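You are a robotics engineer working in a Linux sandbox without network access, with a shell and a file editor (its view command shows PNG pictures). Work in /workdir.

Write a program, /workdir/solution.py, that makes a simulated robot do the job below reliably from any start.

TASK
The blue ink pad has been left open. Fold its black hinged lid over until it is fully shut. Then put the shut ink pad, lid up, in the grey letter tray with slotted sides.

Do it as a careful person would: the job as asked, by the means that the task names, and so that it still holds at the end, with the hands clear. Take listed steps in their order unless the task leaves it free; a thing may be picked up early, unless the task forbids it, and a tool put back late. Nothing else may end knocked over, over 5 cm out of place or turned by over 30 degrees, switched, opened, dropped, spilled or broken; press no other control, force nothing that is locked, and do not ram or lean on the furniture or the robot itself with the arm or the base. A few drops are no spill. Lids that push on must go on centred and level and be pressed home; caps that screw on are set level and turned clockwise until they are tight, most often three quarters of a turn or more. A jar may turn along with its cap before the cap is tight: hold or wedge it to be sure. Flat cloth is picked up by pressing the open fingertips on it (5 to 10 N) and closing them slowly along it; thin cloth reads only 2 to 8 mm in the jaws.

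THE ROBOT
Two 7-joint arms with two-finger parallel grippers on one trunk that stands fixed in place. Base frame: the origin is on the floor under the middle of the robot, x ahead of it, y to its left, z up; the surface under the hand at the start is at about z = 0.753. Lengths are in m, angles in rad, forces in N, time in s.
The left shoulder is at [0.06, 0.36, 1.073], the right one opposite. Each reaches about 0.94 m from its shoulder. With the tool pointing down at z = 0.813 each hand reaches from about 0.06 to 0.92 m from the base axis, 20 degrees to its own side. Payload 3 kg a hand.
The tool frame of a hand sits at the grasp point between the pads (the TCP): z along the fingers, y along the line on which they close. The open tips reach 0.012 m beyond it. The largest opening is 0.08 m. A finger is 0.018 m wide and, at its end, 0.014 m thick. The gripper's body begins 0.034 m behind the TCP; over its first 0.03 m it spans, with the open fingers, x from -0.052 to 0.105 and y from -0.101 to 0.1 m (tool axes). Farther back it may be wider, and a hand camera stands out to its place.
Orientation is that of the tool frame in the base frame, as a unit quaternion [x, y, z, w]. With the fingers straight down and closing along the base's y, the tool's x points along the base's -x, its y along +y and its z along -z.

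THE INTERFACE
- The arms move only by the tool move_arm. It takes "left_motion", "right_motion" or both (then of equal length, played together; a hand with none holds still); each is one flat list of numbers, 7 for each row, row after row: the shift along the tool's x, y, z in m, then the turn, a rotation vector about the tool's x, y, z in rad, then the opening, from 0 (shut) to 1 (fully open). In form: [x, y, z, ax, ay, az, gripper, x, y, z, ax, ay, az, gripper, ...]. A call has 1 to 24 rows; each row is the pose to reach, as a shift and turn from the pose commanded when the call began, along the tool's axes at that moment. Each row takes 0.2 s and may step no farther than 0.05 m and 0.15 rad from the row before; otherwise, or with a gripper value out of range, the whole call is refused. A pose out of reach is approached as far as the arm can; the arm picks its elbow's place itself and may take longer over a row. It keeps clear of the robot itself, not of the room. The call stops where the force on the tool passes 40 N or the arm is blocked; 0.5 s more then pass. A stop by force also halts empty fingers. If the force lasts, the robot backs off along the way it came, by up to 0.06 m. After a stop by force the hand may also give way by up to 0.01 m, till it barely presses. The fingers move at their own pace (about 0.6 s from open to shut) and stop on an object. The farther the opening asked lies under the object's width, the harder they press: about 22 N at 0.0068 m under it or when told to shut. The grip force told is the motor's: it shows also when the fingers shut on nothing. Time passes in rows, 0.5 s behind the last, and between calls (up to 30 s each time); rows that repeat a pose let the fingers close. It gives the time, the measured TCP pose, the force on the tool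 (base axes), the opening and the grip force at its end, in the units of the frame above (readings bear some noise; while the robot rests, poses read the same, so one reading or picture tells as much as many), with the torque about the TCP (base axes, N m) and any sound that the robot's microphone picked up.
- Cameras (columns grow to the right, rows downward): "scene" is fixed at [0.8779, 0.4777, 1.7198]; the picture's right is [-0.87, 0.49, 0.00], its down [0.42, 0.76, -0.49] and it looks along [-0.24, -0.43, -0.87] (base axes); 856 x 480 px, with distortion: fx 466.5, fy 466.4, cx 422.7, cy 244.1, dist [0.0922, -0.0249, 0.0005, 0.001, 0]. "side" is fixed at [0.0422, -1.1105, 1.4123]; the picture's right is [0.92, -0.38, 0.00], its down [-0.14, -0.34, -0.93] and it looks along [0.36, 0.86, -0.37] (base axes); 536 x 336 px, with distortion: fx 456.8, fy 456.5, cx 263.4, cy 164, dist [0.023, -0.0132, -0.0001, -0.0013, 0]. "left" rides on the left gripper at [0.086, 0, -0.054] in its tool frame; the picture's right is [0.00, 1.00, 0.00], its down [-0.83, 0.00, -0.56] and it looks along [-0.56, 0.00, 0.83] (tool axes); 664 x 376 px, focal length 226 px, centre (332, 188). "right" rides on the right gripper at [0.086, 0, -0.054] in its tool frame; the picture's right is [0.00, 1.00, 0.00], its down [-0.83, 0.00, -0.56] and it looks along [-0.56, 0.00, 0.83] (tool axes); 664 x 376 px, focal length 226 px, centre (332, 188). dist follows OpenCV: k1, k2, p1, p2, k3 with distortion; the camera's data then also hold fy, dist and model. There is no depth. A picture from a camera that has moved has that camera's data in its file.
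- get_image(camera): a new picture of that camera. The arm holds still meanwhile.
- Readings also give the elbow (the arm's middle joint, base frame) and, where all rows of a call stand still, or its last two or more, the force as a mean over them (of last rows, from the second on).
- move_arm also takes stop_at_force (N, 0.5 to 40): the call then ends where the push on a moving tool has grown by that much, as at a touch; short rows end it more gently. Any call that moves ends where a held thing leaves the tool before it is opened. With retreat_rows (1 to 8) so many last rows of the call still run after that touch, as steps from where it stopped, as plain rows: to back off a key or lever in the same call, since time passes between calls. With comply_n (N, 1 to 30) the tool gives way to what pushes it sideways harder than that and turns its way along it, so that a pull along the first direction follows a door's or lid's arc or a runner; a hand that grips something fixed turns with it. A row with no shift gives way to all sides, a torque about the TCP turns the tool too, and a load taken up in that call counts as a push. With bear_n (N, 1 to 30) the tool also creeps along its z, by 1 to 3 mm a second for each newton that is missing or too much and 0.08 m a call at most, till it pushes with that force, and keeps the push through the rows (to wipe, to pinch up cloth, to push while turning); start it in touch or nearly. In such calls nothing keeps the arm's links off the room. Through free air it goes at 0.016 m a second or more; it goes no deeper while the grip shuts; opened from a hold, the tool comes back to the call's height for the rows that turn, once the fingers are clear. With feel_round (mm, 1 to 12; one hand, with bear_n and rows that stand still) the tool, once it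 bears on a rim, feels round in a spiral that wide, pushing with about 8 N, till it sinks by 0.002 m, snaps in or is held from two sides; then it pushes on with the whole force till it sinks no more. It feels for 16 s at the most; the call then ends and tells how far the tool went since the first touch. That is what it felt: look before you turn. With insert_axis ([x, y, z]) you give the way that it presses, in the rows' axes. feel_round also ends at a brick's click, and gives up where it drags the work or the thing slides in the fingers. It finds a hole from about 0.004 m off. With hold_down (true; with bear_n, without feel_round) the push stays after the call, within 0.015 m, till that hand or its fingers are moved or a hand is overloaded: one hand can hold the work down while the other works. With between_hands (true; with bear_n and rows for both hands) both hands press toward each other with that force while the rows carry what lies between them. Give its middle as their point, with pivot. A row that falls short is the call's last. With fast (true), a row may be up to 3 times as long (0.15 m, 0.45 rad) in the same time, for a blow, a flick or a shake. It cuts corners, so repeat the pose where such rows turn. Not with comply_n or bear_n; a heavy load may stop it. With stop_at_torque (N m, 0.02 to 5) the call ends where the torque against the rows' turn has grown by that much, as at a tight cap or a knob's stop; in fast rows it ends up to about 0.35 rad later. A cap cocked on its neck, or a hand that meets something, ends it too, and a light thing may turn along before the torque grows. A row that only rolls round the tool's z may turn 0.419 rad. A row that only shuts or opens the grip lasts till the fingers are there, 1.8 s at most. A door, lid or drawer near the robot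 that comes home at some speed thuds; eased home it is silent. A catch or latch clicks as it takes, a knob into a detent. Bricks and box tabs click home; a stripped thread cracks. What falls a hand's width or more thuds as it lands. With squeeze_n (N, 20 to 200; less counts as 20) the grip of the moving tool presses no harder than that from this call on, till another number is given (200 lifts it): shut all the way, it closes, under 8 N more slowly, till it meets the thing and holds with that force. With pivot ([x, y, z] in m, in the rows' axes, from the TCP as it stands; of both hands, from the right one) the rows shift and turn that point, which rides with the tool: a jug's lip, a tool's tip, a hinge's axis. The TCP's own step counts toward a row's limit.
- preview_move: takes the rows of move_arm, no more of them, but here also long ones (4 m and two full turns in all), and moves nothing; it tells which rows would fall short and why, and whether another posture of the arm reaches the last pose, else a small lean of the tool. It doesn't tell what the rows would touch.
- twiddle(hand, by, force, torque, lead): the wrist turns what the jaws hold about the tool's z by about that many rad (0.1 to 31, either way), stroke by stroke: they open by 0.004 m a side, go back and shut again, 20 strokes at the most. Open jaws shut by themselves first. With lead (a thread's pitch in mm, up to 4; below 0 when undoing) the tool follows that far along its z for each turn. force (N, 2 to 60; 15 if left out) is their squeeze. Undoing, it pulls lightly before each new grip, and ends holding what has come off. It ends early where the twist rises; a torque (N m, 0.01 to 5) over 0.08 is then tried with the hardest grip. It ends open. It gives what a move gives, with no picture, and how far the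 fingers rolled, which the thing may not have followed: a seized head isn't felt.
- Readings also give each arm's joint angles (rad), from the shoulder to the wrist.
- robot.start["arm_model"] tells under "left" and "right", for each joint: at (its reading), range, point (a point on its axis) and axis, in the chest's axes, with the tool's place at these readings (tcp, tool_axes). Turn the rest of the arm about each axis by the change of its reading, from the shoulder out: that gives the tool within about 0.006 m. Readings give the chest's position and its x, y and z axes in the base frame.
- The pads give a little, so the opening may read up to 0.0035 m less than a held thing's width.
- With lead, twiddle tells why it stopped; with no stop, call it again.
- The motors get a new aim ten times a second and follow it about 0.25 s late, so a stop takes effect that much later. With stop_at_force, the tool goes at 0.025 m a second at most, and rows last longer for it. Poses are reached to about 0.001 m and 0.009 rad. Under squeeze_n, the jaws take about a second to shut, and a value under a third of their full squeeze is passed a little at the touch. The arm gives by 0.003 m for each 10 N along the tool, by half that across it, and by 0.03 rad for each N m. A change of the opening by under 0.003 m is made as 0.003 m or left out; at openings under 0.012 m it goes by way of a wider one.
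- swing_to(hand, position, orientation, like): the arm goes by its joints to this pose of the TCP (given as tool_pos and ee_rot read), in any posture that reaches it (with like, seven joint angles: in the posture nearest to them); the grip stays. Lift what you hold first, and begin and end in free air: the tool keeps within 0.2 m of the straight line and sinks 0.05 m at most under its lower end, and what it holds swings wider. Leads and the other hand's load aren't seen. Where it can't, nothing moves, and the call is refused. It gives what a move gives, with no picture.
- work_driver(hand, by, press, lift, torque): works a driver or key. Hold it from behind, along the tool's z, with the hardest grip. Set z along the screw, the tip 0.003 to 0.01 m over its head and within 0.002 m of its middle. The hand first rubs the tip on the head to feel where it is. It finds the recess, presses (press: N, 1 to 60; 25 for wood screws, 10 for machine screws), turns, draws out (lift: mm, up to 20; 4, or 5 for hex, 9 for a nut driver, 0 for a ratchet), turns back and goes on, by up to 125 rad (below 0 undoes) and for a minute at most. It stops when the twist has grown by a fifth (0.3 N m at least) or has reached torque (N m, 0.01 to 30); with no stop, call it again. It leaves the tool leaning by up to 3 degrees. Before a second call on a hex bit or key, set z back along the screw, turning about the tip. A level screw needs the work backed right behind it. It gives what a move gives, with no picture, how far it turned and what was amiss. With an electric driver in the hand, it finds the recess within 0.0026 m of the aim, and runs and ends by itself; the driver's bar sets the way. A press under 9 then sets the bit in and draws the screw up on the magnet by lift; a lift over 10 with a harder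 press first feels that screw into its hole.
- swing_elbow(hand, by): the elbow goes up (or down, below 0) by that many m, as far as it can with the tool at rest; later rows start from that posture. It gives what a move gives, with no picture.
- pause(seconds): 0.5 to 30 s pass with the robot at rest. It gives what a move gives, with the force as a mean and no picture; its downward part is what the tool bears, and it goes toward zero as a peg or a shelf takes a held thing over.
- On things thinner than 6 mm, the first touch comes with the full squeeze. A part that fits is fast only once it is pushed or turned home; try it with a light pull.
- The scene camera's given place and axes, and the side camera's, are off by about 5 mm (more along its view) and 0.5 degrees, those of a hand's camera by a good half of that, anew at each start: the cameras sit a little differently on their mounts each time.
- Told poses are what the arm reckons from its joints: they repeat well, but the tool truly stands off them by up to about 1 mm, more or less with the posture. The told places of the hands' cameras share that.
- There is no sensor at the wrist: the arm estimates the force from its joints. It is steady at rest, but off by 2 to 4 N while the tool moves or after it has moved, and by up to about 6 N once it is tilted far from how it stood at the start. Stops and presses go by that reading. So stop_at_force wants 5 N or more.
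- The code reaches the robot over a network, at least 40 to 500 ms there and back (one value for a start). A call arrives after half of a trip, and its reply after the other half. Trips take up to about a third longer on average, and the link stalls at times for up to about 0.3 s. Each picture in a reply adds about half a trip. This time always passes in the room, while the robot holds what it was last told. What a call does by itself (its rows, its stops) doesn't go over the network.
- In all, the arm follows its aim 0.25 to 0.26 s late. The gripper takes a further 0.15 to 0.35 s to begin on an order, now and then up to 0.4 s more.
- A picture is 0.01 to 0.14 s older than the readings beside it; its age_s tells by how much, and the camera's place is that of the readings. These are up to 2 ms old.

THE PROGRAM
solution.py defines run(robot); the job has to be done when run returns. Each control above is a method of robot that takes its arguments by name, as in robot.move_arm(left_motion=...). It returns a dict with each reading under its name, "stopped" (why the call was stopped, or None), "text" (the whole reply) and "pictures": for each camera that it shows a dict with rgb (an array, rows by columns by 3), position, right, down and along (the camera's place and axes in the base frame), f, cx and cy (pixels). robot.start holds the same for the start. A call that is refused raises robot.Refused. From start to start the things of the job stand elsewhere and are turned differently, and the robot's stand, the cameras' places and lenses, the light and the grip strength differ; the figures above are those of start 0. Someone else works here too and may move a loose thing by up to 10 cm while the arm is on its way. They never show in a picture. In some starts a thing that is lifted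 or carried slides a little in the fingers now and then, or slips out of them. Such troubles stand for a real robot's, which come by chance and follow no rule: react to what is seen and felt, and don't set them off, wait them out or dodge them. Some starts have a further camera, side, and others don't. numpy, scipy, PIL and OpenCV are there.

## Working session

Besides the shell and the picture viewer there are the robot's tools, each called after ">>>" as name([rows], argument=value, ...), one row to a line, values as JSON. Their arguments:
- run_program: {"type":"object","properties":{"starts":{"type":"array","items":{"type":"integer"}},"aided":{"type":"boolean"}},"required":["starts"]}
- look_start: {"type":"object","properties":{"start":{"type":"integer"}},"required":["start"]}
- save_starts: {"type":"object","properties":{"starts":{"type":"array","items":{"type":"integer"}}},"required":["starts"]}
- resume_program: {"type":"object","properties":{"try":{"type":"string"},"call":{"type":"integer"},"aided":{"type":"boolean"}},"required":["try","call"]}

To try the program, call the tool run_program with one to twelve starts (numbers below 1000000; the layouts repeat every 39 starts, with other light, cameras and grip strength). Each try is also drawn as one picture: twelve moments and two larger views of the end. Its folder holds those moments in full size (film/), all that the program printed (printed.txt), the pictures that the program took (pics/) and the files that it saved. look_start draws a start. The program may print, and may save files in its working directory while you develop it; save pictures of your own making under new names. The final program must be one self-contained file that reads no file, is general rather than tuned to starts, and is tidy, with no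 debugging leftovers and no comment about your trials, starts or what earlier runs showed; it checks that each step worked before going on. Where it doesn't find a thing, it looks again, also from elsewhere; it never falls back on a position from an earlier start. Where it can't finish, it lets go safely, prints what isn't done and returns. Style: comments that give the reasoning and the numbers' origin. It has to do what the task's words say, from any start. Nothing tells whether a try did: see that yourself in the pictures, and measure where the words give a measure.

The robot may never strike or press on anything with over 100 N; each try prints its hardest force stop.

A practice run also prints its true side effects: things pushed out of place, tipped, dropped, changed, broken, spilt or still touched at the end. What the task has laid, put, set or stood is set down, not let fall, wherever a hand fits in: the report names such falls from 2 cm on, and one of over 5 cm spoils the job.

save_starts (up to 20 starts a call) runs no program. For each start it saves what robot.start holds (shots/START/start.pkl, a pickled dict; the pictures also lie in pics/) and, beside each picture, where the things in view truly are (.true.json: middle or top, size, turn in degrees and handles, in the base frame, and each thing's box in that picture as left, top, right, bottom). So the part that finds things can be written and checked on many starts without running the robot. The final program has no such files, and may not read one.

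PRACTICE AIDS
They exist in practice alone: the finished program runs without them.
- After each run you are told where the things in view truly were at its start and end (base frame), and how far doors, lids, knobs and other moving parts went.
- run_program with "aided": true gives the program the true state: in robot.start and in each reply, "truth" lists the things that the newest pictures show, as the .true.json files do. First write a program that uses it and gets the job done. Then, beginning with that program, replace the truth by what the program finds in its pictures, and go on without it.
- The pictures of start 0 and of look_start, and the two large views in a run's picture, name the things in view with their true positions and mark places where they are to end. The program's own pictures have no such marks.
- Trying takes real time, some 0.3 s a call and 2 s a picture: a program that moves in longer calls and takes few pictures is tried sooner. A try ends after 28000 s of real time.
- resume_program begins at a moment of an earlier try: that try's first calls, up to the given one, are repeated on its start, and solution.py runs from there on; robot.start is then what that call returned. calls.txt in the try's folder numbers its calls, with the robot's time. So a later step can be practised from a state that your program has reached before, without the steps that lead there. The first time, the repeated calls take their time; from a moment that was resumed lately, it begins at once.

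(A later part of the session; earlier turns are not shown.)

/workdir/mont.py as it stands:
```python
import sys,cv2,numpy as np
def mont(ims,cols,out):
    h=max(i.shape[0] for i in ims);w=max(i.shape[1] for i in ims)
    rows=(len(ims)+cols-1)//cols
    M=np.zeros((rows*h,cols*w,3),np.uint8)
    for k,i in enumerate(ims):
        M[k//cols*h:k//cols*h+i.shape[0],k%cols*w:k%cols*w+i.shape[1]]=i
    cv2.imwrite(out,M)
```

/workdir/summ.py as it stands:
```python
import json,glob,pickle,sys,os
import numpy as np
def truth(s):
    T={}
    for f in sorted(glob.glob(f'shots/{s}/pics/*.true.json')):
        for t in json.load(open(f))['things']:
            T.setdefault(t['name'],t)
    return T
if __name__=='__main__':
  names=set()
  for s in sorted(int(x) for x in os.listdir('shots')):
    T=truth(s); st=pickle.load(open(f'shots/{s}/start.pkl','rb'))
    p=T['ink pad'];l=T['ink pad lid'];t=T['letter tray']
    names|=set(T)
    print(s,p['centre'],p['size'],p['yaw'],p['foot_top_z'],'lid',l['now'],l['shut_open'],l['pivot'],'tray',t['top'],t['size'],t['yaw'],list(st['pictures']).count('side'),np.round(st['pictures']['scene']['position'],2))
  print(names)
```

View /workdir/v/m0.png

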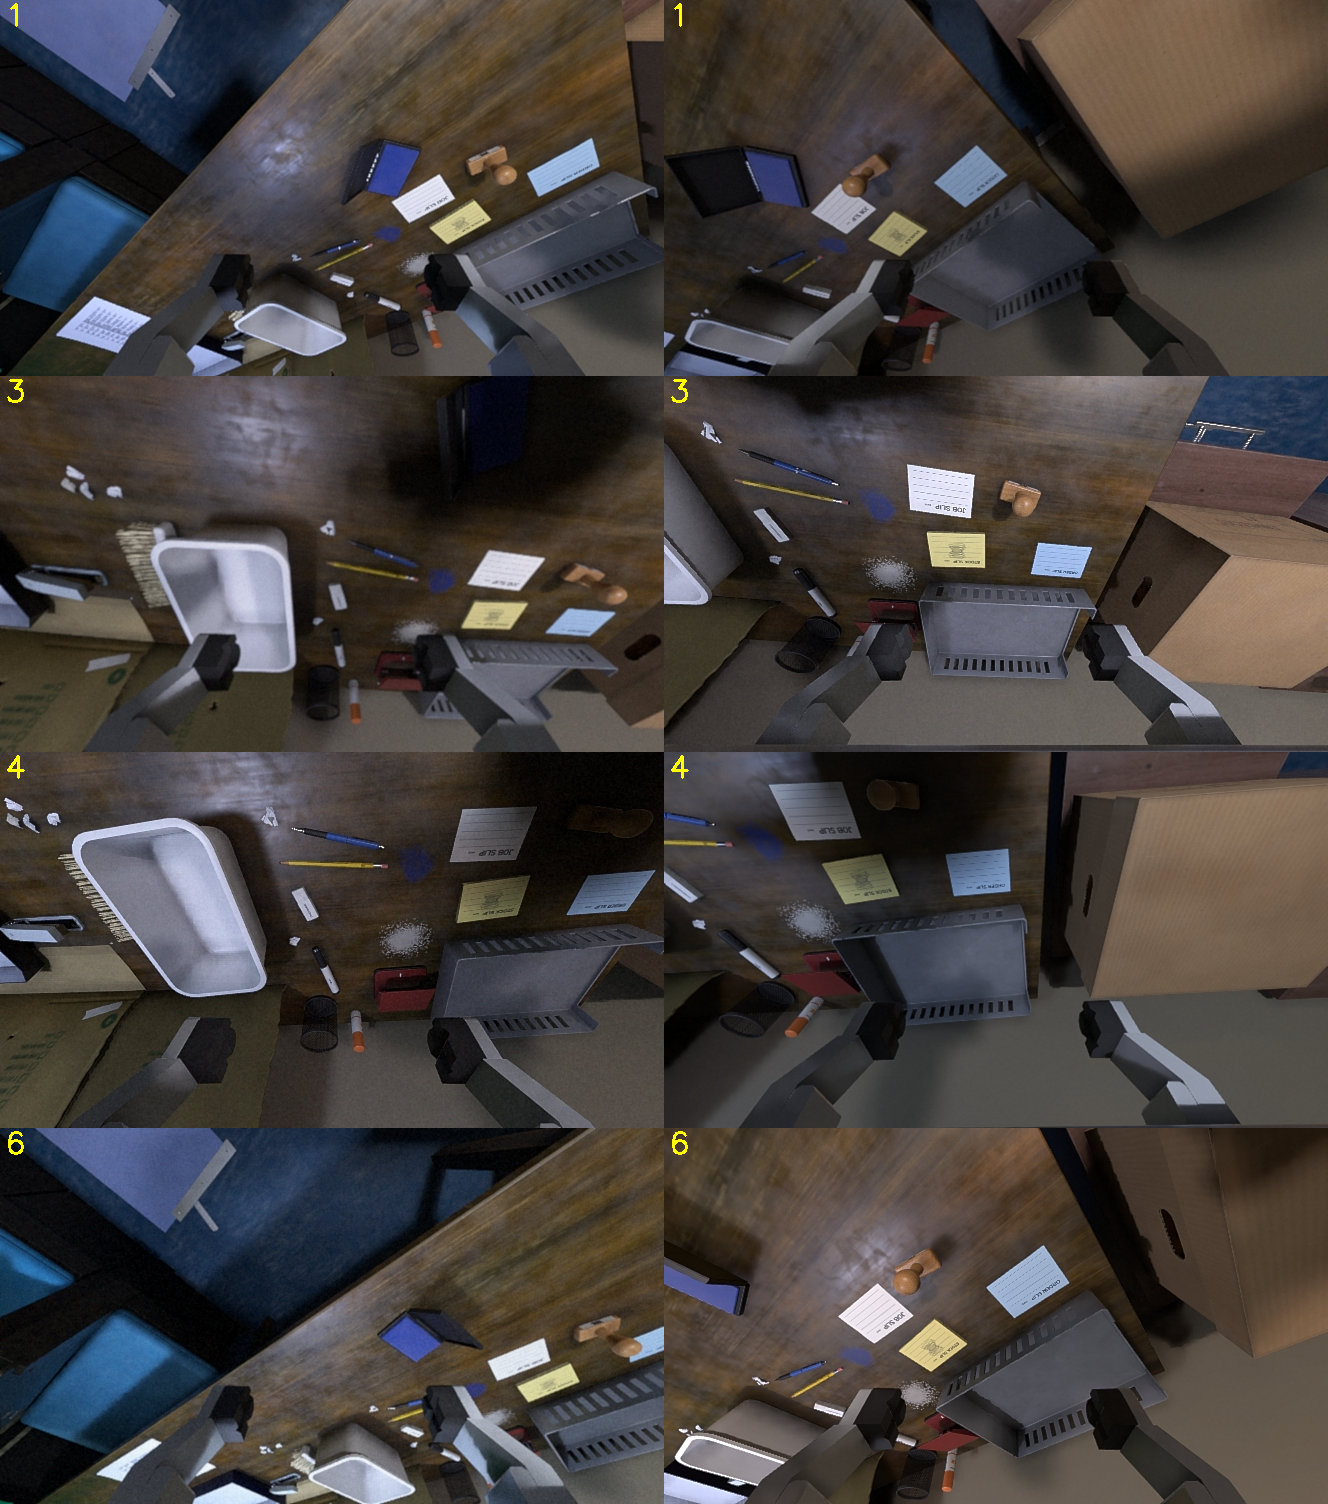

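View /workdir/v/m1.png

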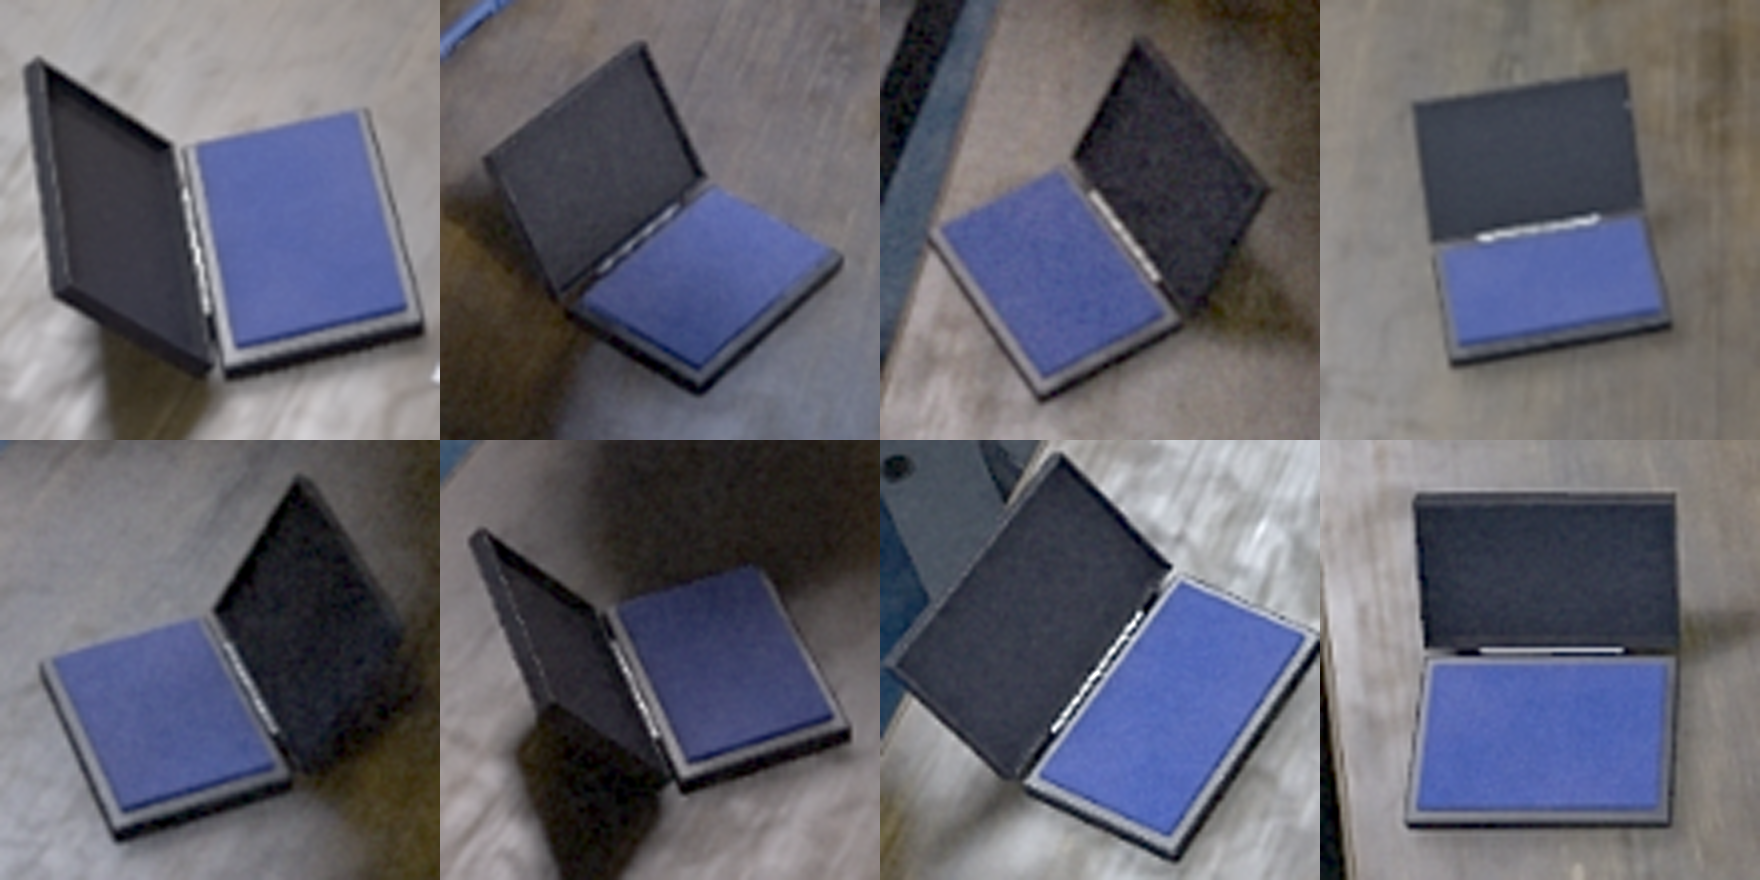

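```bash
cd /workdir; cat > solution.py <<'E'
import numpy as np, pickle
from scipy.spatial.transform import Rotation as Rot
def down(yaw):
    # tool x along yaw
    c,s=np.cos(yaw),np.sin(yaw)
    return np.array([[c,s,0],[s,-c,0],[0,0,-1.]])
class B:
    def __init__(s,robot):
        s.r=robot; s.last=robot.start
    def pose(s,h): return np.array(s.last[h+'_tool_pos']),Rot.from_quat(s.last[h+'_ee_rot']).as_matrix()
    def path(s,h,wps,g,step=0.04,**kw):
        p,R=s.pose(h); poses=[]
        for q,Q in wps:
            rv=Rot.from_matrix(R.T@Q).as_rotvec()
            n=max(1,int(np.ceil(max(np.linalg.norm(q-p)/step,np.linalg.norm(rv)/0.13))))
            for k in range(1,n+1): poses.append((p+(q-p)*k/n,R@Rot.from_rotvec(rv*k/n).as_matrix()))
            p,R=q,Q
        for i in range(0,len(poses),20):
            p,R=s.pose(h); rows=[]
            for q,Q in poses[i:i+20]: rows+=list(R.T@(q-p))+list(Rot.from_matrix(R.T@Q).as_rotvec())+[g]
            s.last=s.r.move_arm(**{h+'_motion':[float(x) for x in rows]},**kw)
            if s.last['stopped']: break
        return s.last
def tr(rep): return {t['name']:t for t in (rep['truth']['things'] if isinstance(rep['truth'],dict) else rep['truth'])}
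def run(robot):
    b=B(robot); T=tr(robot.start); P=T['ink pad']; h='right'
    c=np.array(P['centre']); c[2]=P['foot_top_z'][0]; yaw=np.radians(P['yaw'])
    u=np.array([np.cos(yaw),np.sin(yaw),0]); v=np.array([-u[1],u[0],0]); z=np.array([0,0,1.])
    R=down(yaw-np.pi/2)
    r=b.path(h,[(c+0.15*z-0.03*v,R)],1); print(r['text'],list(r.keys()),list(r['pictures']))
    r=robot.get_image(camera=h); print(r['text'],list(r.keys()))
    H=c+0.037*v+0.0096*z
    b.path(h,[(H+0.085*v+0.13*z,R)],0)
    b.path(h,[(H+0.085*v+0.055*z,R)],0)
    def tcp(a):
        a=np.radians(a); d=-v*np.cos(a)+z*np.sin(a); n=v*np.sin(a)+z*np.cos(a)
        if a>np.pi/2: q=H+0.073*d+0.007*n-0.012*z
        else: q=H+0.061*d+0.007*n
        return q+0.009*v+0.012*z
    for a in [125,115,105,90,75,60,45,30,15,5]:
        r=b.path(h,[(tcp(a),R)],0,step=0.005)
        i=robot.get_image(camera='scene'); T=tr(i)
        print(a,r[h+'_tool_pos'],r[h+'_contact_force'],r['stopped'],T.get('ink pad lid',{}).get('now'),T.get('ink pad'))
        if 'sound' in r['text']: print(r['text'])
    r=b.path(h,[(tcp(0)-0.01*z,R)],0,step=0.002,stop_at_force=12); print(r['text'])
    i=robot.get_image(camera=h); print(tr(i).get('ink pad lid'))
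    r=b.path(h,[(tcp(0)+0.05*z,R)],0)
    r=b.path(h,[(c+0.07*z,R)],1)
    i=robot.get_image(camera=h); print(tr(i).get('ink pad lid'),tr(i).get('ink pad'))
    print(robot.preview_move(right_motion=[-0.7,0,0,0,0,0,1]))
E
```

```text
(no output)
```

>>> run_program(starts=[2], aided=true)

```text
start 2: the program ran to its end; ended at 26 s after 30 calls; force stops 1, the hardest at 40 N; side effects: none; picture: runs/003_start2/film.png
truly, at the start (base frame, m): ink pad lid middle [0.455, -0.117, 0.789], turned to 125.2 degrees (shut 0.0, open 178.0); ink pad middle [0.394, -0.097, 0.76], turned -109.0 degrees; letter tray top [0.855, 0.123, 0.757], turned -175.0 degrees; rubber stamp middle [0.536, 0.098, 0.792], turned -98.0 degrees; pencil middle [0.588, -0.271, 0.757], turned -94.0 degrees; eraser middle [0.655, -0.324, 0.758], turned -158.0 degrees; pen middle [0.548, -0.262, 0.758], turned -103.0 degrees; paper scrap middle [0.516, -0.363, 0.756], turned -178.0 degrees; white tub middle [0.645, -0.484, 0.803], turned -174.0 degrees; paper scrap middle [0.736, -0.356, 0.754], turned -138.0 degrees; loose order slip middle [0.658, 0.207, 0.753], its own corners [[0.618, 0.257, 0.753], [0.623, 0.153, 0.753], [0.697, 0.156, 0.753], [0.692, 0.261, 0.753]], 100% lying open; marker pen middle [0.814, -0.293, 0.762], turned -163.0 degrees; loose job slip middle [0.555, -0.032, 0.753], its own corners [[0.518, 0.021, 0.753], [0.518, -0.084, 0.753], [0.592, -0.084, 0.753], [0.592, 0.021, 0.753]], 100% lying open; slip pad middle [0.659, 0.002, 0.757], turned -83.0 degrees; punch lever middle [0.859, -0.132, 0.808], turned to -0.0 degrees (shut 0.0, open 17.0); punch pins middle [0.87, -0.132, 0.786], slid to -0.0 (shut 0.0, open 0.009)
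truly, at the end (base frame, m): ink pad lid middle [0.389, -0.095, 0.769], turned to -0.0 degrees (shut 0.0, open 178.0); ink pad middle [0.389, -0.095, 0.76], turned -109.0 degrees; letter tray top [0.855, 0.123, 0.757], turned -175.0 degrees; loose job slip middle [0.555, -0.032, 0.753], its own corners [[0.518, 0.021, 0.753], [0.518, -0.084, 0.753], [0.592, -0.084, 0.753], [0.592, 0.021, 0.753]], 100% lying open; pen middle [0.548, -0.262, 0.758], turned -103.0 degrees; rubber stamp middle [0.536, 0.098, 0.792], turned -98.0 degrees; pencil middle [0.588, -0.271, 0.757], turned -94.0 degrees; slip pad middle [0.659, 0.002, 0.757], turned -83.0 degrees; paper scrap middle [0.516, -0.363, 0.756], turned -178.0 degrees; loose order slip middle [0.658, 0.207, 0.753], its own corners [[0.618, 0.257, 0.753], [0.623, 0.153, 0.753], [0.697, 0.156, 0.753], [0.692, 0.261, 0.753]], 100% lying open; eraser middle [0.655, -0.324, 0.758], turned -158.0 degrees; paper scrap middle [0.736, -0.356, 0.754], turned -138.0 degrees; letter tray middle [0.855, 0.123, 0.785], turned -175.0 degrees
truly, parts that move: ink pad lid turns from 0 (shut) to 178 (open) degrees: 125.2 at the start, -0 to 125.2 on the way, -0 at the end; punch lever turns from 0 (shut) to 17 (open) degrees: -0 at the start, -0 to -0 on the way, -0 at the end; punch pins slides from 0 (shut) to 9 (open) mm: -0 at the start, -0 to -0 on the way, -0 at the end
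t by 0.207 m and 0.0 rad; no clear posture reaches the last pose from here)', 'right hand would fall short': 'row 1 (row 1: the arm is stretched; short by 0.207 m and 0.0 rad; no clear posture reaches the last pose from here)', 'truth': [{'name': 'ink pad lid', 'centre': [0.389, -0.095, 0.769], 'handles': [[0.355, -0.084, 0.767]], 'moves': 'turns', 'axis': [0.32, 0.95, 0.0], 'pivot': [0.424, -0.107, 0.763], 'now': -0.0, 'shut_open': [0.0, 178.0]}, {'name': 'ink pad', 'centre': [0.389, -0.095, 0.76], 'size': [0.11, 0.072, 0.014], 'yaw': -109.0, 'tilt': 0, 'foot_top_z': [0.753, 0.767]}, {'name': 'letter tray', 'top': [0.855, 0.123, 0.757], 'size': [0.24, 0.33], 'yaw': -175.0}, {'name': 'loose job slip', 'centre': [0.555, -0.032, 0.753], 'corners': [[0.592, -0.084, 0.753], [0.592, 0.021, 0.753], [0.518, 0.021, 0.753], [0.518, -0.084, 0.753]], 'top_z': 0.754, 'own_corners': [[0.518, 0.021, 0.753], [0.518, -0.084, 0.753], [0.592, -0.084, 0.753], [0.592, 0.021, 0.753]], 'lies_open': 1.0}, {'name': 'pen', 'centre': [0.548, -0.262, 0.758], 'size': [0.142, 0.012, 0.01], 'yaw': -103.0, 'tilt': 0, 'foot_top_z': [0.753, 0.763]}, {'name': 'rubber stamp', 'centre': [0.536, 0.098, 0.792], 'size': [0.062, 0.032, 0.078], 'yaw': -98.0, 'tilt': 0, 'foot_top_z': [0.753, 0.831], 'handles': [[0.536, 0.098, 0.814]]}, {'name': 'pencil', 'centre': [0.588, -0.271, 0.757], 'size': [0.172, 0.008, 0.008], 'yaw': -94.0, 'tilt': 0, 'foot_top_z': [0.753, 0.76]}, {'name': 'slip pad', 'centre': [0.659, 0.002, 0.757], 'size': [0.105, 0.074, 0.008], 'yaw': -83.0, 'tilt': 0, 'foot_top_z': [0.753, 0.761]}, {'name': 'paper scrap', 'centre': [0.516, -0.363, 0.756], 'size': [0.03, 0.024, 0.007], 'yaw': -178.0, 'tilt': 5, 'foot_top_z': [0.751, 0.761]}, {'name': 'loose order slip', 'centre': [0.658, 0.207, 0.753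], 'corners': [[0.623, 0.153, 0.753], [0.697, 0.156, 0.753], [0.692, 0.261, 0.753], [0.618, 0.257, 0.753]], 'top_z': 0.754, 'own_corners': [[0.618, 0.257, 0.753], [0.623, 0.153, 0.753], [0.697, 0.156, 0.753], [0.692, 0.261, 0.753]], 'lies_open': 1.0}, {'name': 'eraser', 'centre': [0.655, -0.324, 0.758], 'size': [0.062, 0.022, 0.012], 'yaw': -158.0, 'tilt': 0, 'foot_top_z': [0.753, 0.764]}, {'name': 'paper scrap', 'centre': [0.736, -0.356, 0.754], 'size': [0.022, 0.026, 0.006], 'yaw': -138.0, 'tilt': 9, 'foot_top_z': [0.749, 0.76]}, {'name': 'letter tray', 'centre': [0.855, 0.123, 0.785], 'size': [0.255, 0.345, 0.065], 'yaw': -175.0, 'tilt': 0, 'foot_top_z': [0.753, 0.818]}], 'pictures': {}}
```

```bash
cd /workdir; ls runs runs/003_start2 runs/003_start2/pics | head -80; cut -c1-420 runs/003_start2/printed.txt; cat runs/003_start2/calls.txt | cut -c1-150 | head -40
```

```text
runs:
003_start2

runs/003_start2:
calls.txt
film
film.png
pics
printed.txt
solution.py

runs/003_start2/pics:
000_left.json
000_left.png
000_right.json
000_right.png
000_scene.json
000_scene.png
000_side.json
000_side.png
002_right.json
002_right.png
007_scene.json
007_scene.png
009_scene.json
009_scene.png
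011_scene.json
011_scene.png
013_scene.json
013_scene.png
015_scene.json
015_scene.png
017_scene.json
017_scene.png
019_scene.json
019_scene.png
021_scene.json
021_scene.png
023_scene.json
023_scene.png
025_scene.json
025_scene.png
027_right.json
027_right.png
030_right.json
030_right.png
time: 3.1
left_tool_pos: [0.5261, 0.1742, 1.0564]
left_ee_rot: [0.002, 1.0, 0.0, 0.001]
left_contact_force: [0.9, 0.2, -0.2]
left_torque: [-0.02, 0.07, -0.02]
left_opening: 0.08
left_grip_force: 0.2
left_joint angles: [0.293, -0.12, 0.086, 2.25, 0.01, 1.012, 0.368]
left_elbow: [0.1002, 0.3409, 1.397]
right_tool_pos: [0.3667, -0.0873, 0.9039]
right_ee_rot: [0.165, 0.986, 0.001, 0.002]
right_contact_force: [0.3, 0.5, 0.0]
right_torque: [-0.02, 0.23, -0.11]
right_opening: 0.08
right_grip_force: 0.1
right_joint angles: [0.314, -0.106, 0.428, 2.69, 0.08, 0.548, 1.0]
right_elbow: [0.088, -0.315, 1.3953]
right joints allow a turn about the tool's z of: [1.047, -4.712]
chest position: [0.0001, 0.0001, 1.073]
chest axes: [[1.0, 0.0, 0.0], [0.0, 1.0, 0.0], [0.0, 0.0, 1.0]] ['stopped', 'text', 'time', 'left_tool_pos', 'left_ee_rot', 'left_contact_force', 'left_torque', 'left_opening', 'left_grip_force', 'left_joint angles', 'left_elbow', 'right_tool_pos', 'right_ee_rot', 'right_contact_force', 'right_torque', 'right_opening', 'right_grip_force', 'right_joint angles', 'right_elbow', "right joints allow a turn about the tool'
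taken ['stopped', 'text', 'taken', 'truth', 'pictures']
125 [0.4823, -0.1274, 0.8175] [2.1, -0.2, -0.4] None 125.1 {'name': 'ink pad', 'centre': [0.393, -0.096, 0.76], 'size': [0.11, 0.072, 0.014], 'yaw': -109.0, 'tilt': 0, 'foot_top_z': [0.753, 0.767]}
115 [0.4725, -0.1241, 0.8268] [1.9, 0.0, -1.7] None 116.3 {'name': 'ink pad', 'centre': [0.392, -0.096, 0.76], 'size': [0.11, 0.072, 0.014], 'yaw': -109.0, 'tilt': 0, 'foot_top_z': [0.753, 0.767]}
105 [0.4621, -0.1204, 0.8307] [1.7, -0.1, -0.9] None 107.9 {'name': 'ink pad', 'centre': [0.39, -0.095, 0.76], 'size': [0.11, 0.072, 0.014], 'yaw': -109.0, 'tilt': 0, 'foot_top_z': [0.753, 0.767]}
90 [0.4446, -0.114, 0.8363] [1.9, -0.3, -1.5] None 92.7 {'name': 'ink pad', 'centre': [0.39, -0.095, 0.76], 'size': [0.11, 0.072, 0.014], 'yaw': -109.0, 'tilt': 0, 'foot_top_z': [0.753, 0.767]}
75 [0.428, -0.1091, 0.8349] [1.6, 0.2, -0.7] None 77.1 {'name': 'ink pad', 'centre': [0.39, -0.095, 0.76], 'size': [0.11, 0.072, 0.014], 'yaw': -109.0, 'tilt': 0, 'foot_top_z': [0.753, 0.767]}
60 [0.4153, -0.104, 0.8311] [2.0, -0.8, -0.6] None 63.4 {'name': 'ink pad', 'centre': [0.39, -0.095, 0.76], 'size': [0.11, 0.072, 0.014], 'yaw': -109.0, 'tilt': 0, 'foot_top_z': [0.753, 0.767]}
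45 [0.401, -0.0993, 0.8222] [2.2, -0.1, -1.0] None 46.1 {'name': 'ink pad', 'centre': [0.39, -0.095, 0.76], 'size': [0.11, 0.072, 0.014], 'yaw': -109.0, 'tilt': 0, 'foot_top_z': [0.753, 0.767]}
30 [0.391, -0.0962, 0.8118] [1.0, -0.3, 0.2] None 31.5 {'name': 'ink pad', 'centre': [0.39, -0.095, 0.76], 'size': [0.11, 0.072, 0.014], 'yaw': -109.0, 'tilt': 0, 'foot_top_z': [0.753, 0.767]}
15 [0.3835, -0.0933, 0.797] [2.0, -0.4, 1.2] None 14.0 {'name': 'ink pad', 'centre': [0.39, -0.095, 0.76], 'size': [0.11, 0.072, 0.014], 'yaw': -109.0, 'tilt': 0, 'foot_top_z': [0.753, 0.767]}
5 [0.3804, -0.0928, 0.7865] [1.1, 1.2, 0.6] None 3.1 {'name': 'ink pad', 'centre': [0.389, -0.095, 0.76], 'size': [0.11, 0.072, 0.014], 'yaw': -109.0, 'tilt': 0, 'foot_top_z': [0.753, 0.767]}
time: 23.6
left_tool_pos: [0.526, 0.1742, 1.0565]
left_ee_rot: [0.002, 1.0, 0.0, 0.001]
left_contact_force: [1.3, 0.4, -0.6]
left_torque: [-0.08, 0.23, -0.02]
left_opening: 0.08
left_grip_force: 0.0
left_joint angles: [0.293, -0.12, 0.086, 2.25, 0.01, 1.012, 0.368]
left_elbow: [0.1002, 0.3409, 1.397]
right_tool_pos: [0.3804, -0.0925, 0.7837]
right_ee_rot: [0.166, 0.986, 0.0, -0.002]
right_contact_force: [0.2, 1.2, -0.1]
right_torque: [-0.19, 0.06, -0.1]
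right_opening: 0.0045
right_grip_force: 0.0
right_joint angles: [0.429, 0.311, 0.206, 2.632, -0.284, 0.215, 1.236]
right_elbow: [0.211, -0.2731, 1.3491]
right joints allow a turn about the tool's z of: [1.92, -5.585]
chest position: [0.0001, 0.0001, 1.073]
chest axes: [[1.0, 0.0, 0.0], [0.0, 1.0, 0.0], [0.0, 0.0, 1.0]]
heard: click
stops so far: 1, the hardest at 40 N
stopped in row 5 (right hand): the force on the tool passed its limit at 40 N (the readings are from after the stop); the commanded pose is now the measured one
{'name': 'ink pad lid', 'centre': [0.389, -0.095, 0.769], 'handles': [[0.355, -0.084, 0.767]], 'moves': 'turns', 'axis': [0.32, 0.95, 0.0], 'pivot': [0.424, -0.107, 0.763], 'now': -0.0, 'shut_open': [0.0, 178.0]}
{'name': 'ink pad lid', 'centre': [0.389, -0.095, 0.769], 'handles': [[0.355, -0.084, 0.767]], 'moves': 'turns', 'axis': [0.32, 0.95, 0.0], 'pivot': [0.424, -0.107, 0.763], 'now': -0.0, 'shut_open': [0.0, 178.0]} {'name': 'ink pad', 'centre': [0.389, -0.095, 0.76], 'size': [0.11, 0.072, 0.014], 'yaw': -109.0, 'tilt': 0, 'foot_top_z': [0.753, 0.767]}
{'stopped': None, 'text': 'right hand would fall short: row 1 (row 1: the arm is stretched; short by 0.207 m and 0.0 rad; no clear posture reaches the last pose from here)', 'right hand would fall short': 'row 1 (row 1: the arm is stretched; short by 0.207 m and 0.0 rad; no clear posture reaches the last pose from here)', 'truth': [{'name': 'ink pad lid', 'centre': [0.389, -0.095, 0.769], 'handles': [[0.355, -0.084, 
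1 3.1 s move_arm
2 3.2 s get_image
3 5.4 s move_arm
4 7.2 s move_arm
5 9.0 s move_arm
6 9.0 s get_image
7 10.3 s move_arm
8 10.4 s get_image
9 11.6 s move_arm
10 11.7 s get_image
11 13.1 s move_arm
12 13.2 s get_image
13 14.6 s move_arm
14 14.7 s get_image
15 16.2 s move_arm
16 16.2 s get_image
17 17.7 s move_arm
18 17.8 s get_image
19 19.2 s move_arm
20 19.3 s get_image
21 20.7 s move_arm
22 20.8 s get_image
23 22.0 s move_arm
24 22.1 s get_image
25 23.6 s move_arm
26 23.7 s get_image
27 24.9 s move_arm
28 26.2 s move_arm
29 26.2 s get_image
30 26.4 s preview_move
```

View /workdir/runs/003_start2/film.png

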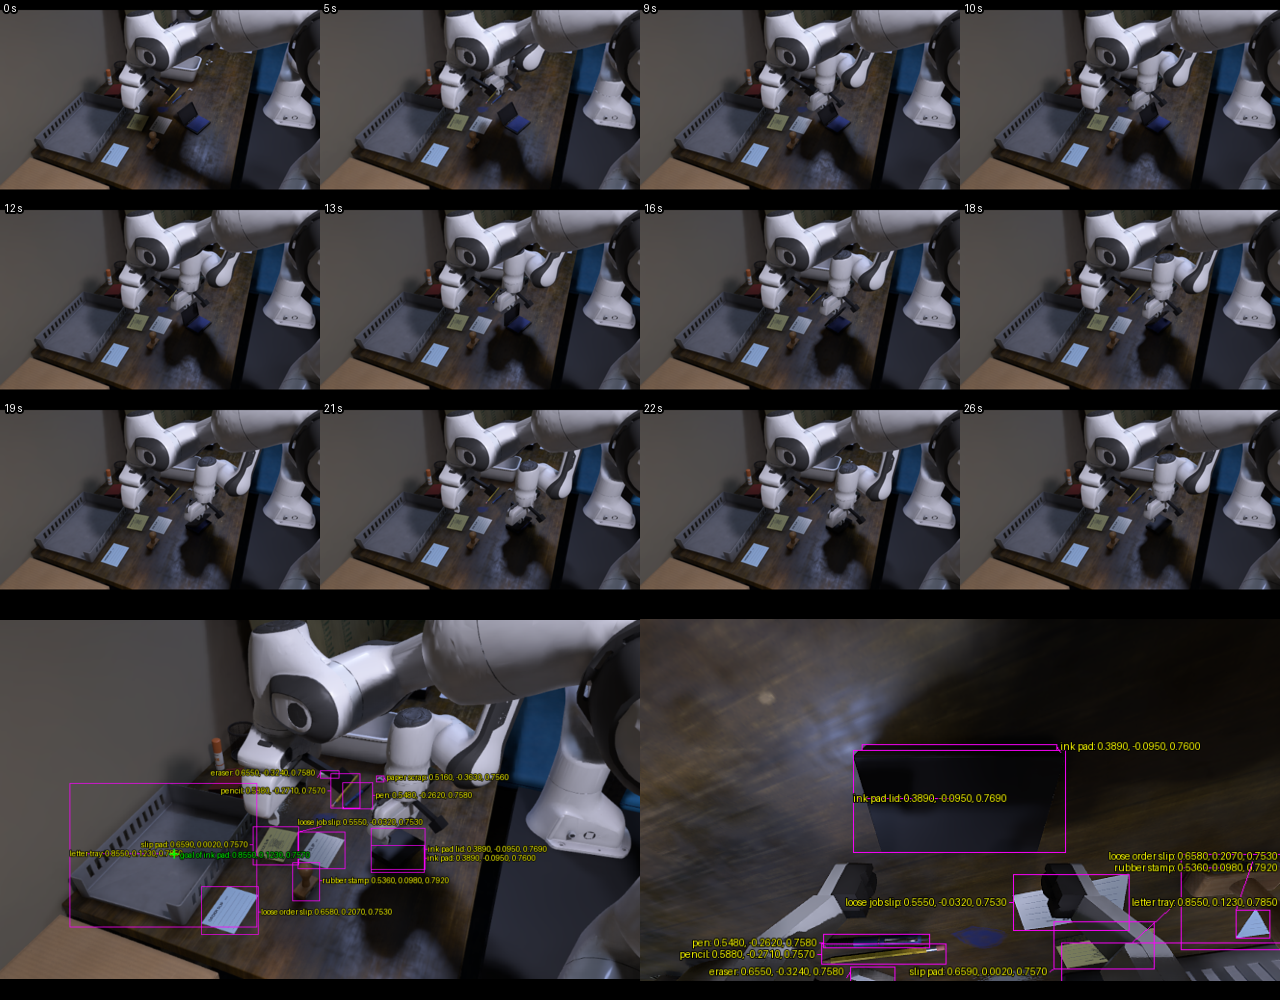

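```bash
cd /workdir; python3 -c "
from mont import *
ims=[]
for n in ['002','030','027']:
    i=cv2.imread(f'runs/003_start2/pics/{n}_right.png')
    g=(255*(i/255.)**0.45).astype(np.uint8); ims.append(g)
    f=cv2.GaussianBlur(i.astype(np.float32),(0,0),1.2)+3
    c=np.log(f[...,0]/f[...,2]); c=np.clip(128+c*200,0,255).astype(np.uint8); ims.append(cv2.cvtColor(c,cv2.COLOR_GRAY2BGR))
    if n=='030': print(i[150:154,400:404,::-1].reshape(-1,3).T, i[100:104,400:404,::-1].reshape(-1,3).T)
mont(ims,2,'v/m0.png')
"; cat runs/003_start2/pics/030_right.json
```

```text
[[7 8 7 6 7 8 7 7 6 7 7 7 6 7 6 7]
 [8 8 8 7 7 8 8 6 6 6 6 6 6 7 6 6]
 [8 9 8 7 8 9 8 7 7 7 7 7 8 9 7 8]] [[13 11 12 13 13 12 13 13 13 12 12 13 12 12 12 12]
 [11  9 10 10 11 10 11 11 12 10 10 11 11  9  9 10]
 [ 9  7  7  7  9  7  9  8  9  8  8  9  9  9  9  8]]
{"position": [0.313, -0.069, 0.8773], "right": [0.3262, 0.9453, -0.0001], "down": [0.7827, -0.27, 0.5608], "along": [0.5301, -0.183, -0.828], "f": 226.0, "cx": 332.0, "cy": 188.0, "age_s": 0.106}
```

View /workdir/v/m0.png

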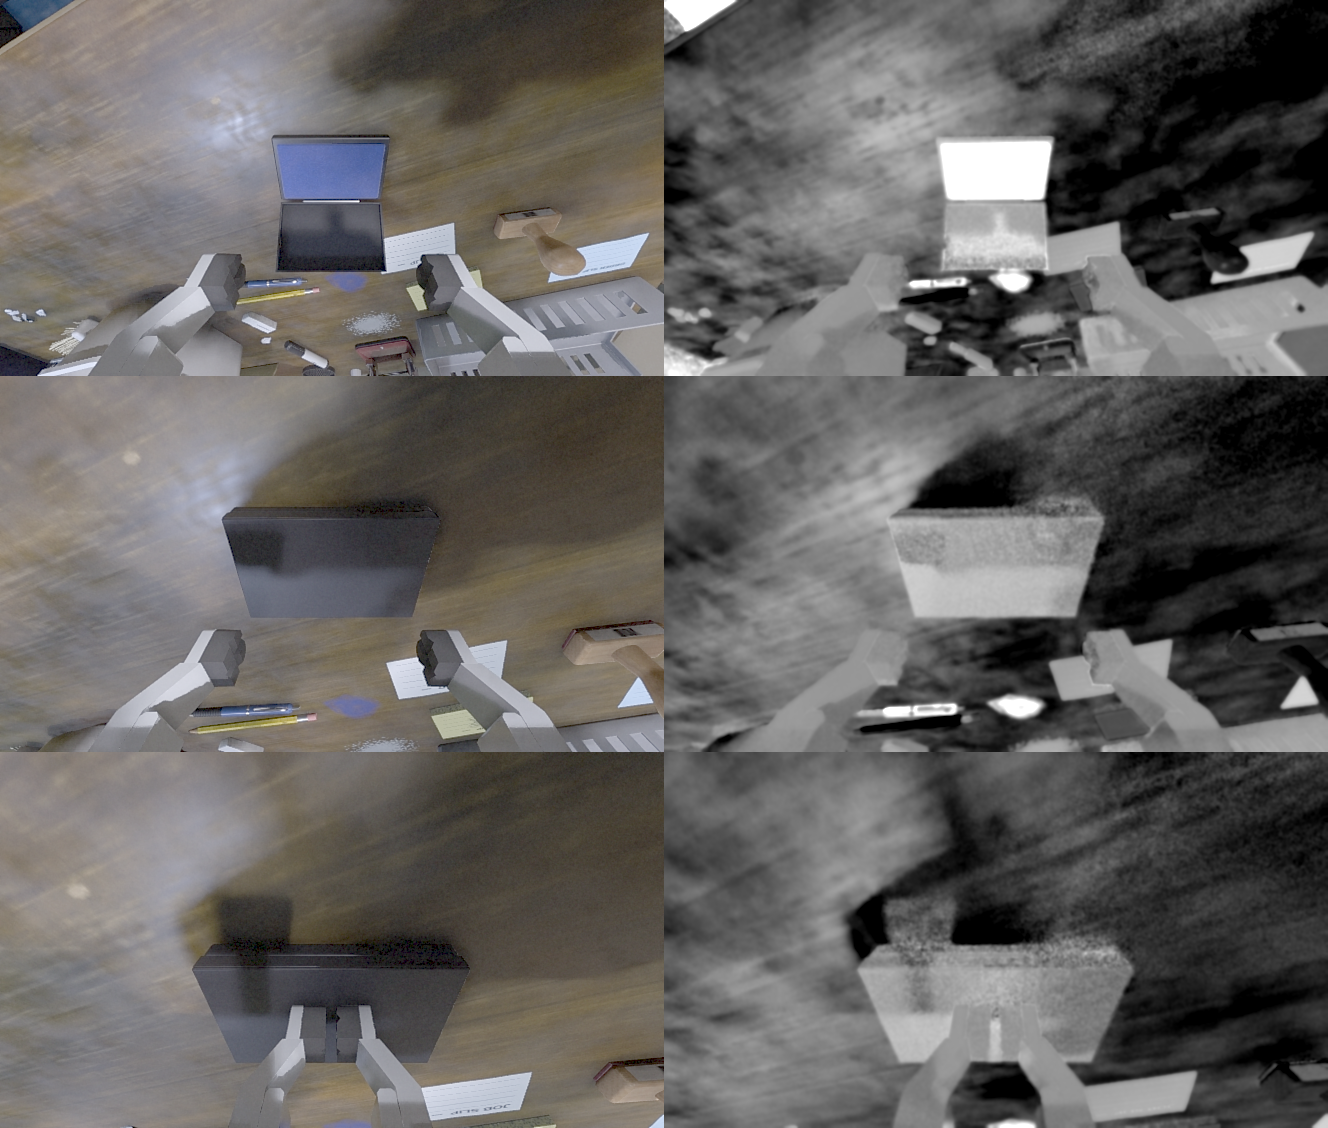

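```bash
cd /workdir; cat > lib0.py <<'E'
import numpy as np, pickle
from scipy.spatial.transform import Rotation as Rot
Z=np.array([0,0,1.])
def hd(a): return np.array([np.cos(a),np.sin(a),0.])
def frame(yaw,tilt):
    e=hd(yaw); x=e*np.cos(tilt)+Z*np.sin(tilt); z=e*np.sin(tilt)-Z*np.cos(tilt)
    return np.column_stack([x,np.cross(z,x),z])
def wrap(a): return (a+np.pi)%(2*np.pi)-np.pi
class Arm:
    def __init__(s,robot,h):
        s.r=robot; s.h=h; s.sg=1 if h=='left' else -1; s.sh=np.array([0.06,0.36*s.sg,1.073]); s.g=1.; s.read(robot.start)
    def unwrap(s,yaw,p):
        mid=np.arctan2(*(p-s.sh)[1::-1])+np.pi-s.sg*0.785
        return mid+wrap(yaw-mid)
    def read(s,r):
        s.last=r; s.p=np.array(r[s.h+'_tool_pos']); s.R=Rot.from_quat(r[s.h+'_ee_rot']).as_matrix()
        y=s.R[:,1]; s.yaw=s.unwrap(np.arctan2(y[0],-y[1]),s.p); s.tilt=np.arctan2(s.R[2,0],-s.R[2,2])
        s.f=np.array(r[s.h+'_contact_force'])
    def rows(s,wps,step):
        a=np.r_[s.p,s.yaw,s.tilt]; out=[]
        for q,yaw,t in wps:
            b=np.r_[q,s.unwrap(yaw,np.array(q)),t]
            n=max(1,int(np.ceil(max(np.linalg.norm((b-a)[:3])/step,np.linalg.norm((b-a)[3:])/0.13))))
            out+=[a+(b-a)*k/n for k in range(1,n+1)]; a=b
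        return out
    def flat(s,ps):
        rows=[]
        for q in ps: rows+=list(s.R.T@(q[:3]-s.p))+list(Rot.from_matrix(s.R.T@frame(*q[3:])).as_rotvec())+[s.g]
        return [float(x) for x in rows]
    def go(s,*wps,g=None,step=0.04,**kw):
        if g is not None: s.g=g
        ps=s.rows(wps,step)
        for i in range(0,len(ps),22):
            s.read(s.r.move_arm(**{s.h+'_motion':s.flat(ps[i:i+22])},**kw))
            if s.last['stopped']: break
        s.show()
    def show(s):
        r=s.last;h=s.h
        print(r['time'],h,s.p,np.degrees([s.yaw,s.tilt]).round(1),'F',s.f,'T',r[h+'_torque'],r[h+'_opening'],r[h+'_grip_force'],r[h+'_joint angles'],r['text'].split('chest axes')[1].split('\n')[1:])
    def grip(s,g,n=1,**kw):
        s.g=g; s.read(s.r.move_arm(**{s.h+'_motion':[0,0,0,0,0,0,g]*n},**kw)); s.show()
def tr(rep): return {t['name']:t for t in rep['truth'][::-1]}
E
cat lib0.py > solution.py; cat >> solution.py <<'E'
def run(robot):
    L=Arm(robot,'left');R=Arm(robot,'right'); d=np.radians
    T=tr(robot.start); P=T['ink pad']; Y=T['letter tray']
    R.go(([0.45,-0.1,1.0],np.pi,0))
    L.go(([0.45,0.2,1.12],d(90),d(-45)),([0.45,0.06,1.08],d(90),d(-45)))
    robot.get_image(camera='left')
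    R.go(([0.45,-0.08,1.0],d(270),0))
    robot.get_image(camera='left')
    R.go(([0.35,-0.5,1.1],np.pi,0))
    tc=np.array(Y['top']); ty=d(Y['yaw'])+np.pi
    L.go(([0.5,0.15,1.08],d(90),0),(tc-0.08*hd(ty)+0.2*Z,ty,d(25)))
    robot.get_image(camera='left')
    for t in [0,15,25,35,45]:
        for r in np.arange(0.77,0.92,0.005):
            q=L.sh+r*hd(-0.2); q[2]=0.77
            a=robot.preview_move(left_motion=L.flat([np.r_[q,ty,d(t)]]))
            if 'short' in a['text']: print(t,r,a['text']); break
            ok=a
    print({k:v for k,v in ok.items() if k!='truth'})
    L.go((tc-0.03*hd(ty)+0.08*Z,ty,d(25)))
    robot.get_image(camera='left')
    c=np.array(P['centre']); c[2]=P['foot_top_z'][0]; yaw=d(P['yaw']); u=hd(yaw); v=hd(yaw+np.pi/2)
    H=c+0.037*v+0.0096*Z; py=yaw-np.pi/2
    L.go((tc-0.1*hd(ty)+0.2*Z,ty,d(25)),(H+0.085*v+0.18*Z,py,0))
    for g in (1,0.5,0):
        L.grip(g); robot.get_image(camera='left')
    L.go((H+0.085*v+0.055*Z,py,0))
    def tcp(a):
        a=np.radians(a); dd=-v*np.cos(a)+Z*np.sin(a); n=v*np.sin(a)+Z*np.cos(a)
        q=H+0.073*dd+0.007*n-0.012*Z if a>np.pi/2 else H+0.061*dd+0.007*n
        return q+0.009*v+0.012*Z
    L.go(*[(tcp(a),py,0) for a in range(125,5,-7)],step=0.012)
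    print(tr(robot.get_image(camera='left'))['ink pad lid'])
    L.go((tcp(0)-0.01*Z,py,0),step=0.0007,stop_at_force=6)
    print(tr(robot.get_image(camera='left'))['ink pad lid'])
    for n in (5,10,20):
        L.grip(0,5,bear_n=n); print(tr(L.last).get('ink pad lid'))
    L.go((L.p+0.04*Z,py,0))
    P=tr(robot.get_image(camera='left'))['ink pad']; c=np.array(P['centre']); c[2]=P['foot_top_z'][0]; yaw=d(P['yaw'])+np.pi
    L.go((c+0.05*Z,yaw,d(25)),g=1)
    robot.get_image(camera='left')
    L.go((c+0.022*Z,yaw,d(25)),step=0.002,stop_at_force=6)
    L.go((c+0.01*Z,yaw,d(25)),step=0.0007,stop_at_force=6)
    L.go((L.p+0.002*Z,yaw,d(25)))
    robot.get_image(camera='left')
    L.grip(0,squeeze_n=40)
    L.go((L.p+0.12*Z,yaw,d(25)))
    print(tr(robot.get_image(camera='left'))['ink pad'])
    L.go(([0.45,0.1,1.0],np.pi,d(25)))
    R.go(([0.45,-0.2,1.08],d(270),d(-45)),([0.45,-0.06,1.01],d(270),d(-45)))
    print(tr(robot.get_image(camera='right'))['ink pad'])
    R.go(([0.45,-0.2,1.08],d(270),d(-45)),([0.35,-0.5,1.1],np.pi,0))
    L.go((tc-0.02*hd(ty)+0.1*Z,ty,d(25)))
    print(tr(robot.get_image(camera='left'))['ink pad'])
    L.go((tc-0.02*hd(ty)+0.025*Z,ty,d(25)),step=0.005,stop_at_force=6)
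    L.go((tc-0.02*hd(ty)+0.01*Z,ty,d(25)),step=0.0007,stop_at_force=6)
    L.grip(1)
    L.go((tc-0.02*hd(ty)+0.1*Z,ty,d(25)),step=0.01)
    print(tr(robot.get_image(camera='left'))['ink pad'])
E
python3 -c "
from summ import *
from scipy.spatial.transform import Rotation as Rot
for s in range(28):
    T=truth(s); st=pickle.load(open(f'shots/{s}/start.pkl','rb'))
    c=np.array(T['ink pad']['centre']);y=np.radians(T['ink pad']['yaw']);M=np.array([[np.cos(y),np.sin(y)],[-np.sin(y),np.cos(y)]])
    o=[(n,np.round(M@(np.array(T[n]['centre'])-c)[:2],3).tolist()) for n in ['rubber stamp','pen','slip pad'] if n in T and np.linalg.norm(np.array(T[n]['centre'])-c)<0.2]
    R=Rot.from_quat(st['left_ee_rot']).as_matrix();p=st['pictures']['left']
    t=T['letter tray'];y=np.radians(t['yaw']%180);y=y-np.pi*(y>2);M=np.array([[np.cos(y),np.sin(y)],[-np.sin(y),np.cos(y)]])
    print(s,(R.T@(p['position']-st['left_tool_pos'])).round(4),p['f'],(M@(c-t['top'])[:2]).round(2),o,T.get('box lid',{}).get('top',T.get('box lid',{}).get('centre')))
"
```

```text
0 [ 0.0855  0.0007 -0.0547] 226.0 [-0.4  -0.12] [('rubber stamp', [-0.145, 0.035]), ('slip pad', [-0.085, 0.179])] None
1 [ 0.0854  0.0007 -0.0548] 226.0 [-0.42 -0.14] [('rubber stamp', [0.062, -0.156])] [0.502, 0.493, 0.838]
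2 [ 0.0854  0.0005 -0.0551] 226.0 [-0.48 -0.18] [] None
3 [ 0.0855  0.0007 -0.0549] 226.0 [-0.53 -0.26] [] None
4 [ 0.0857  0.0007 -0.0547] 226.0 [-0.6  -0.12] [] None
5 [ 0.0854  0.0006 -0.0547] 226.0 [-0.5  -0.27] [('pen', [0.165, -0.092])] None
6 [ 0.0852  0.0008 -0.0547] 226.0 [-0.52 -0.27] [] [0.531, 0.609, 0.826]
7 [ 0.0857  0.0006 -0.0547] 226.0 [-0.52 -0.28] [('pen', [-0.022, 0.198])] None
8 [ 0.0853  0.0007 -0.0546] 226.0 [-0.51 -0.18] [] None
9 [ 0.0855  0.0006 -0.0546] 226.0 [-0.5  -0.37] [] None
10 [ 0.0855  0.0007 -0.0547] 226.0 [-0.49 -0.28] [('pen', [-0.156, -0.072])] None
11 [ 0.0855  0.0007 -0.0548] 226.0 [-0.58 -0.18] [] None
12 [ 0.0853  0.0006 -0.0547] 226.0 [-0.49 -0.12] [] None
13 [ 0.0851  0.0005 -0.0546] 226.0 [-0.56 -0.18] [] None
14 [ 0.0856  0.0005 -0.0548] 226.0 [-0.58 -0.19] [] None
15 [ 0.0854  0.0007 -0.0548] 226.0 [-0.57 -0.12] [] None
16 [ 0.0854  0.0005 -0.0546] 226.0 [-0.47 -0.31] [('pen', [-0.112, 0.084])] None
17 [ 0.0854  0.0008 -0.055 ] 226.0 [-0.56 -0.2 ] [] None
18 [ 0.0855  0.0006 -0.0548] 226.0 [-0.54 -0.22] [] None
19 [ 0.0854  0.0006 -0.0546] 226.0 [-0.46 -0.22] [('pen', [-0.043, 0.18])] None
20 [ 0.0853  0.0003 -0.0549] 226.0 [-0.5  -0.11] [] None
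21 [ 0.0853  0.0006 -0.0546] 226.0 [-0.5  -0.17] [] None
22 [ 0.0854  0.0005 -0.0548] 226.0 [-0.55 -0.3 ] [] None
23 [ 0.0854  0.0009 -0.0547] 226.0 [-0.43 -0.27] [] None
24 [ 0.0855  0.0008 -0.0543] 226.0 [-0.41 -0.16] [('rubber stamp', [-0.161, 0.082])] None
25 [ 0.0851  0.0008 -0.0548] 226.0 [-0.47 -0.16] [] None
26 [ 0.0853  0.0005 -0.0549] 226.0 [-0.55 -0.25] [] None
27 [ 0.0855  0.0004 -0.0548] 226.0 [-0.51 -0.28] [] None
```

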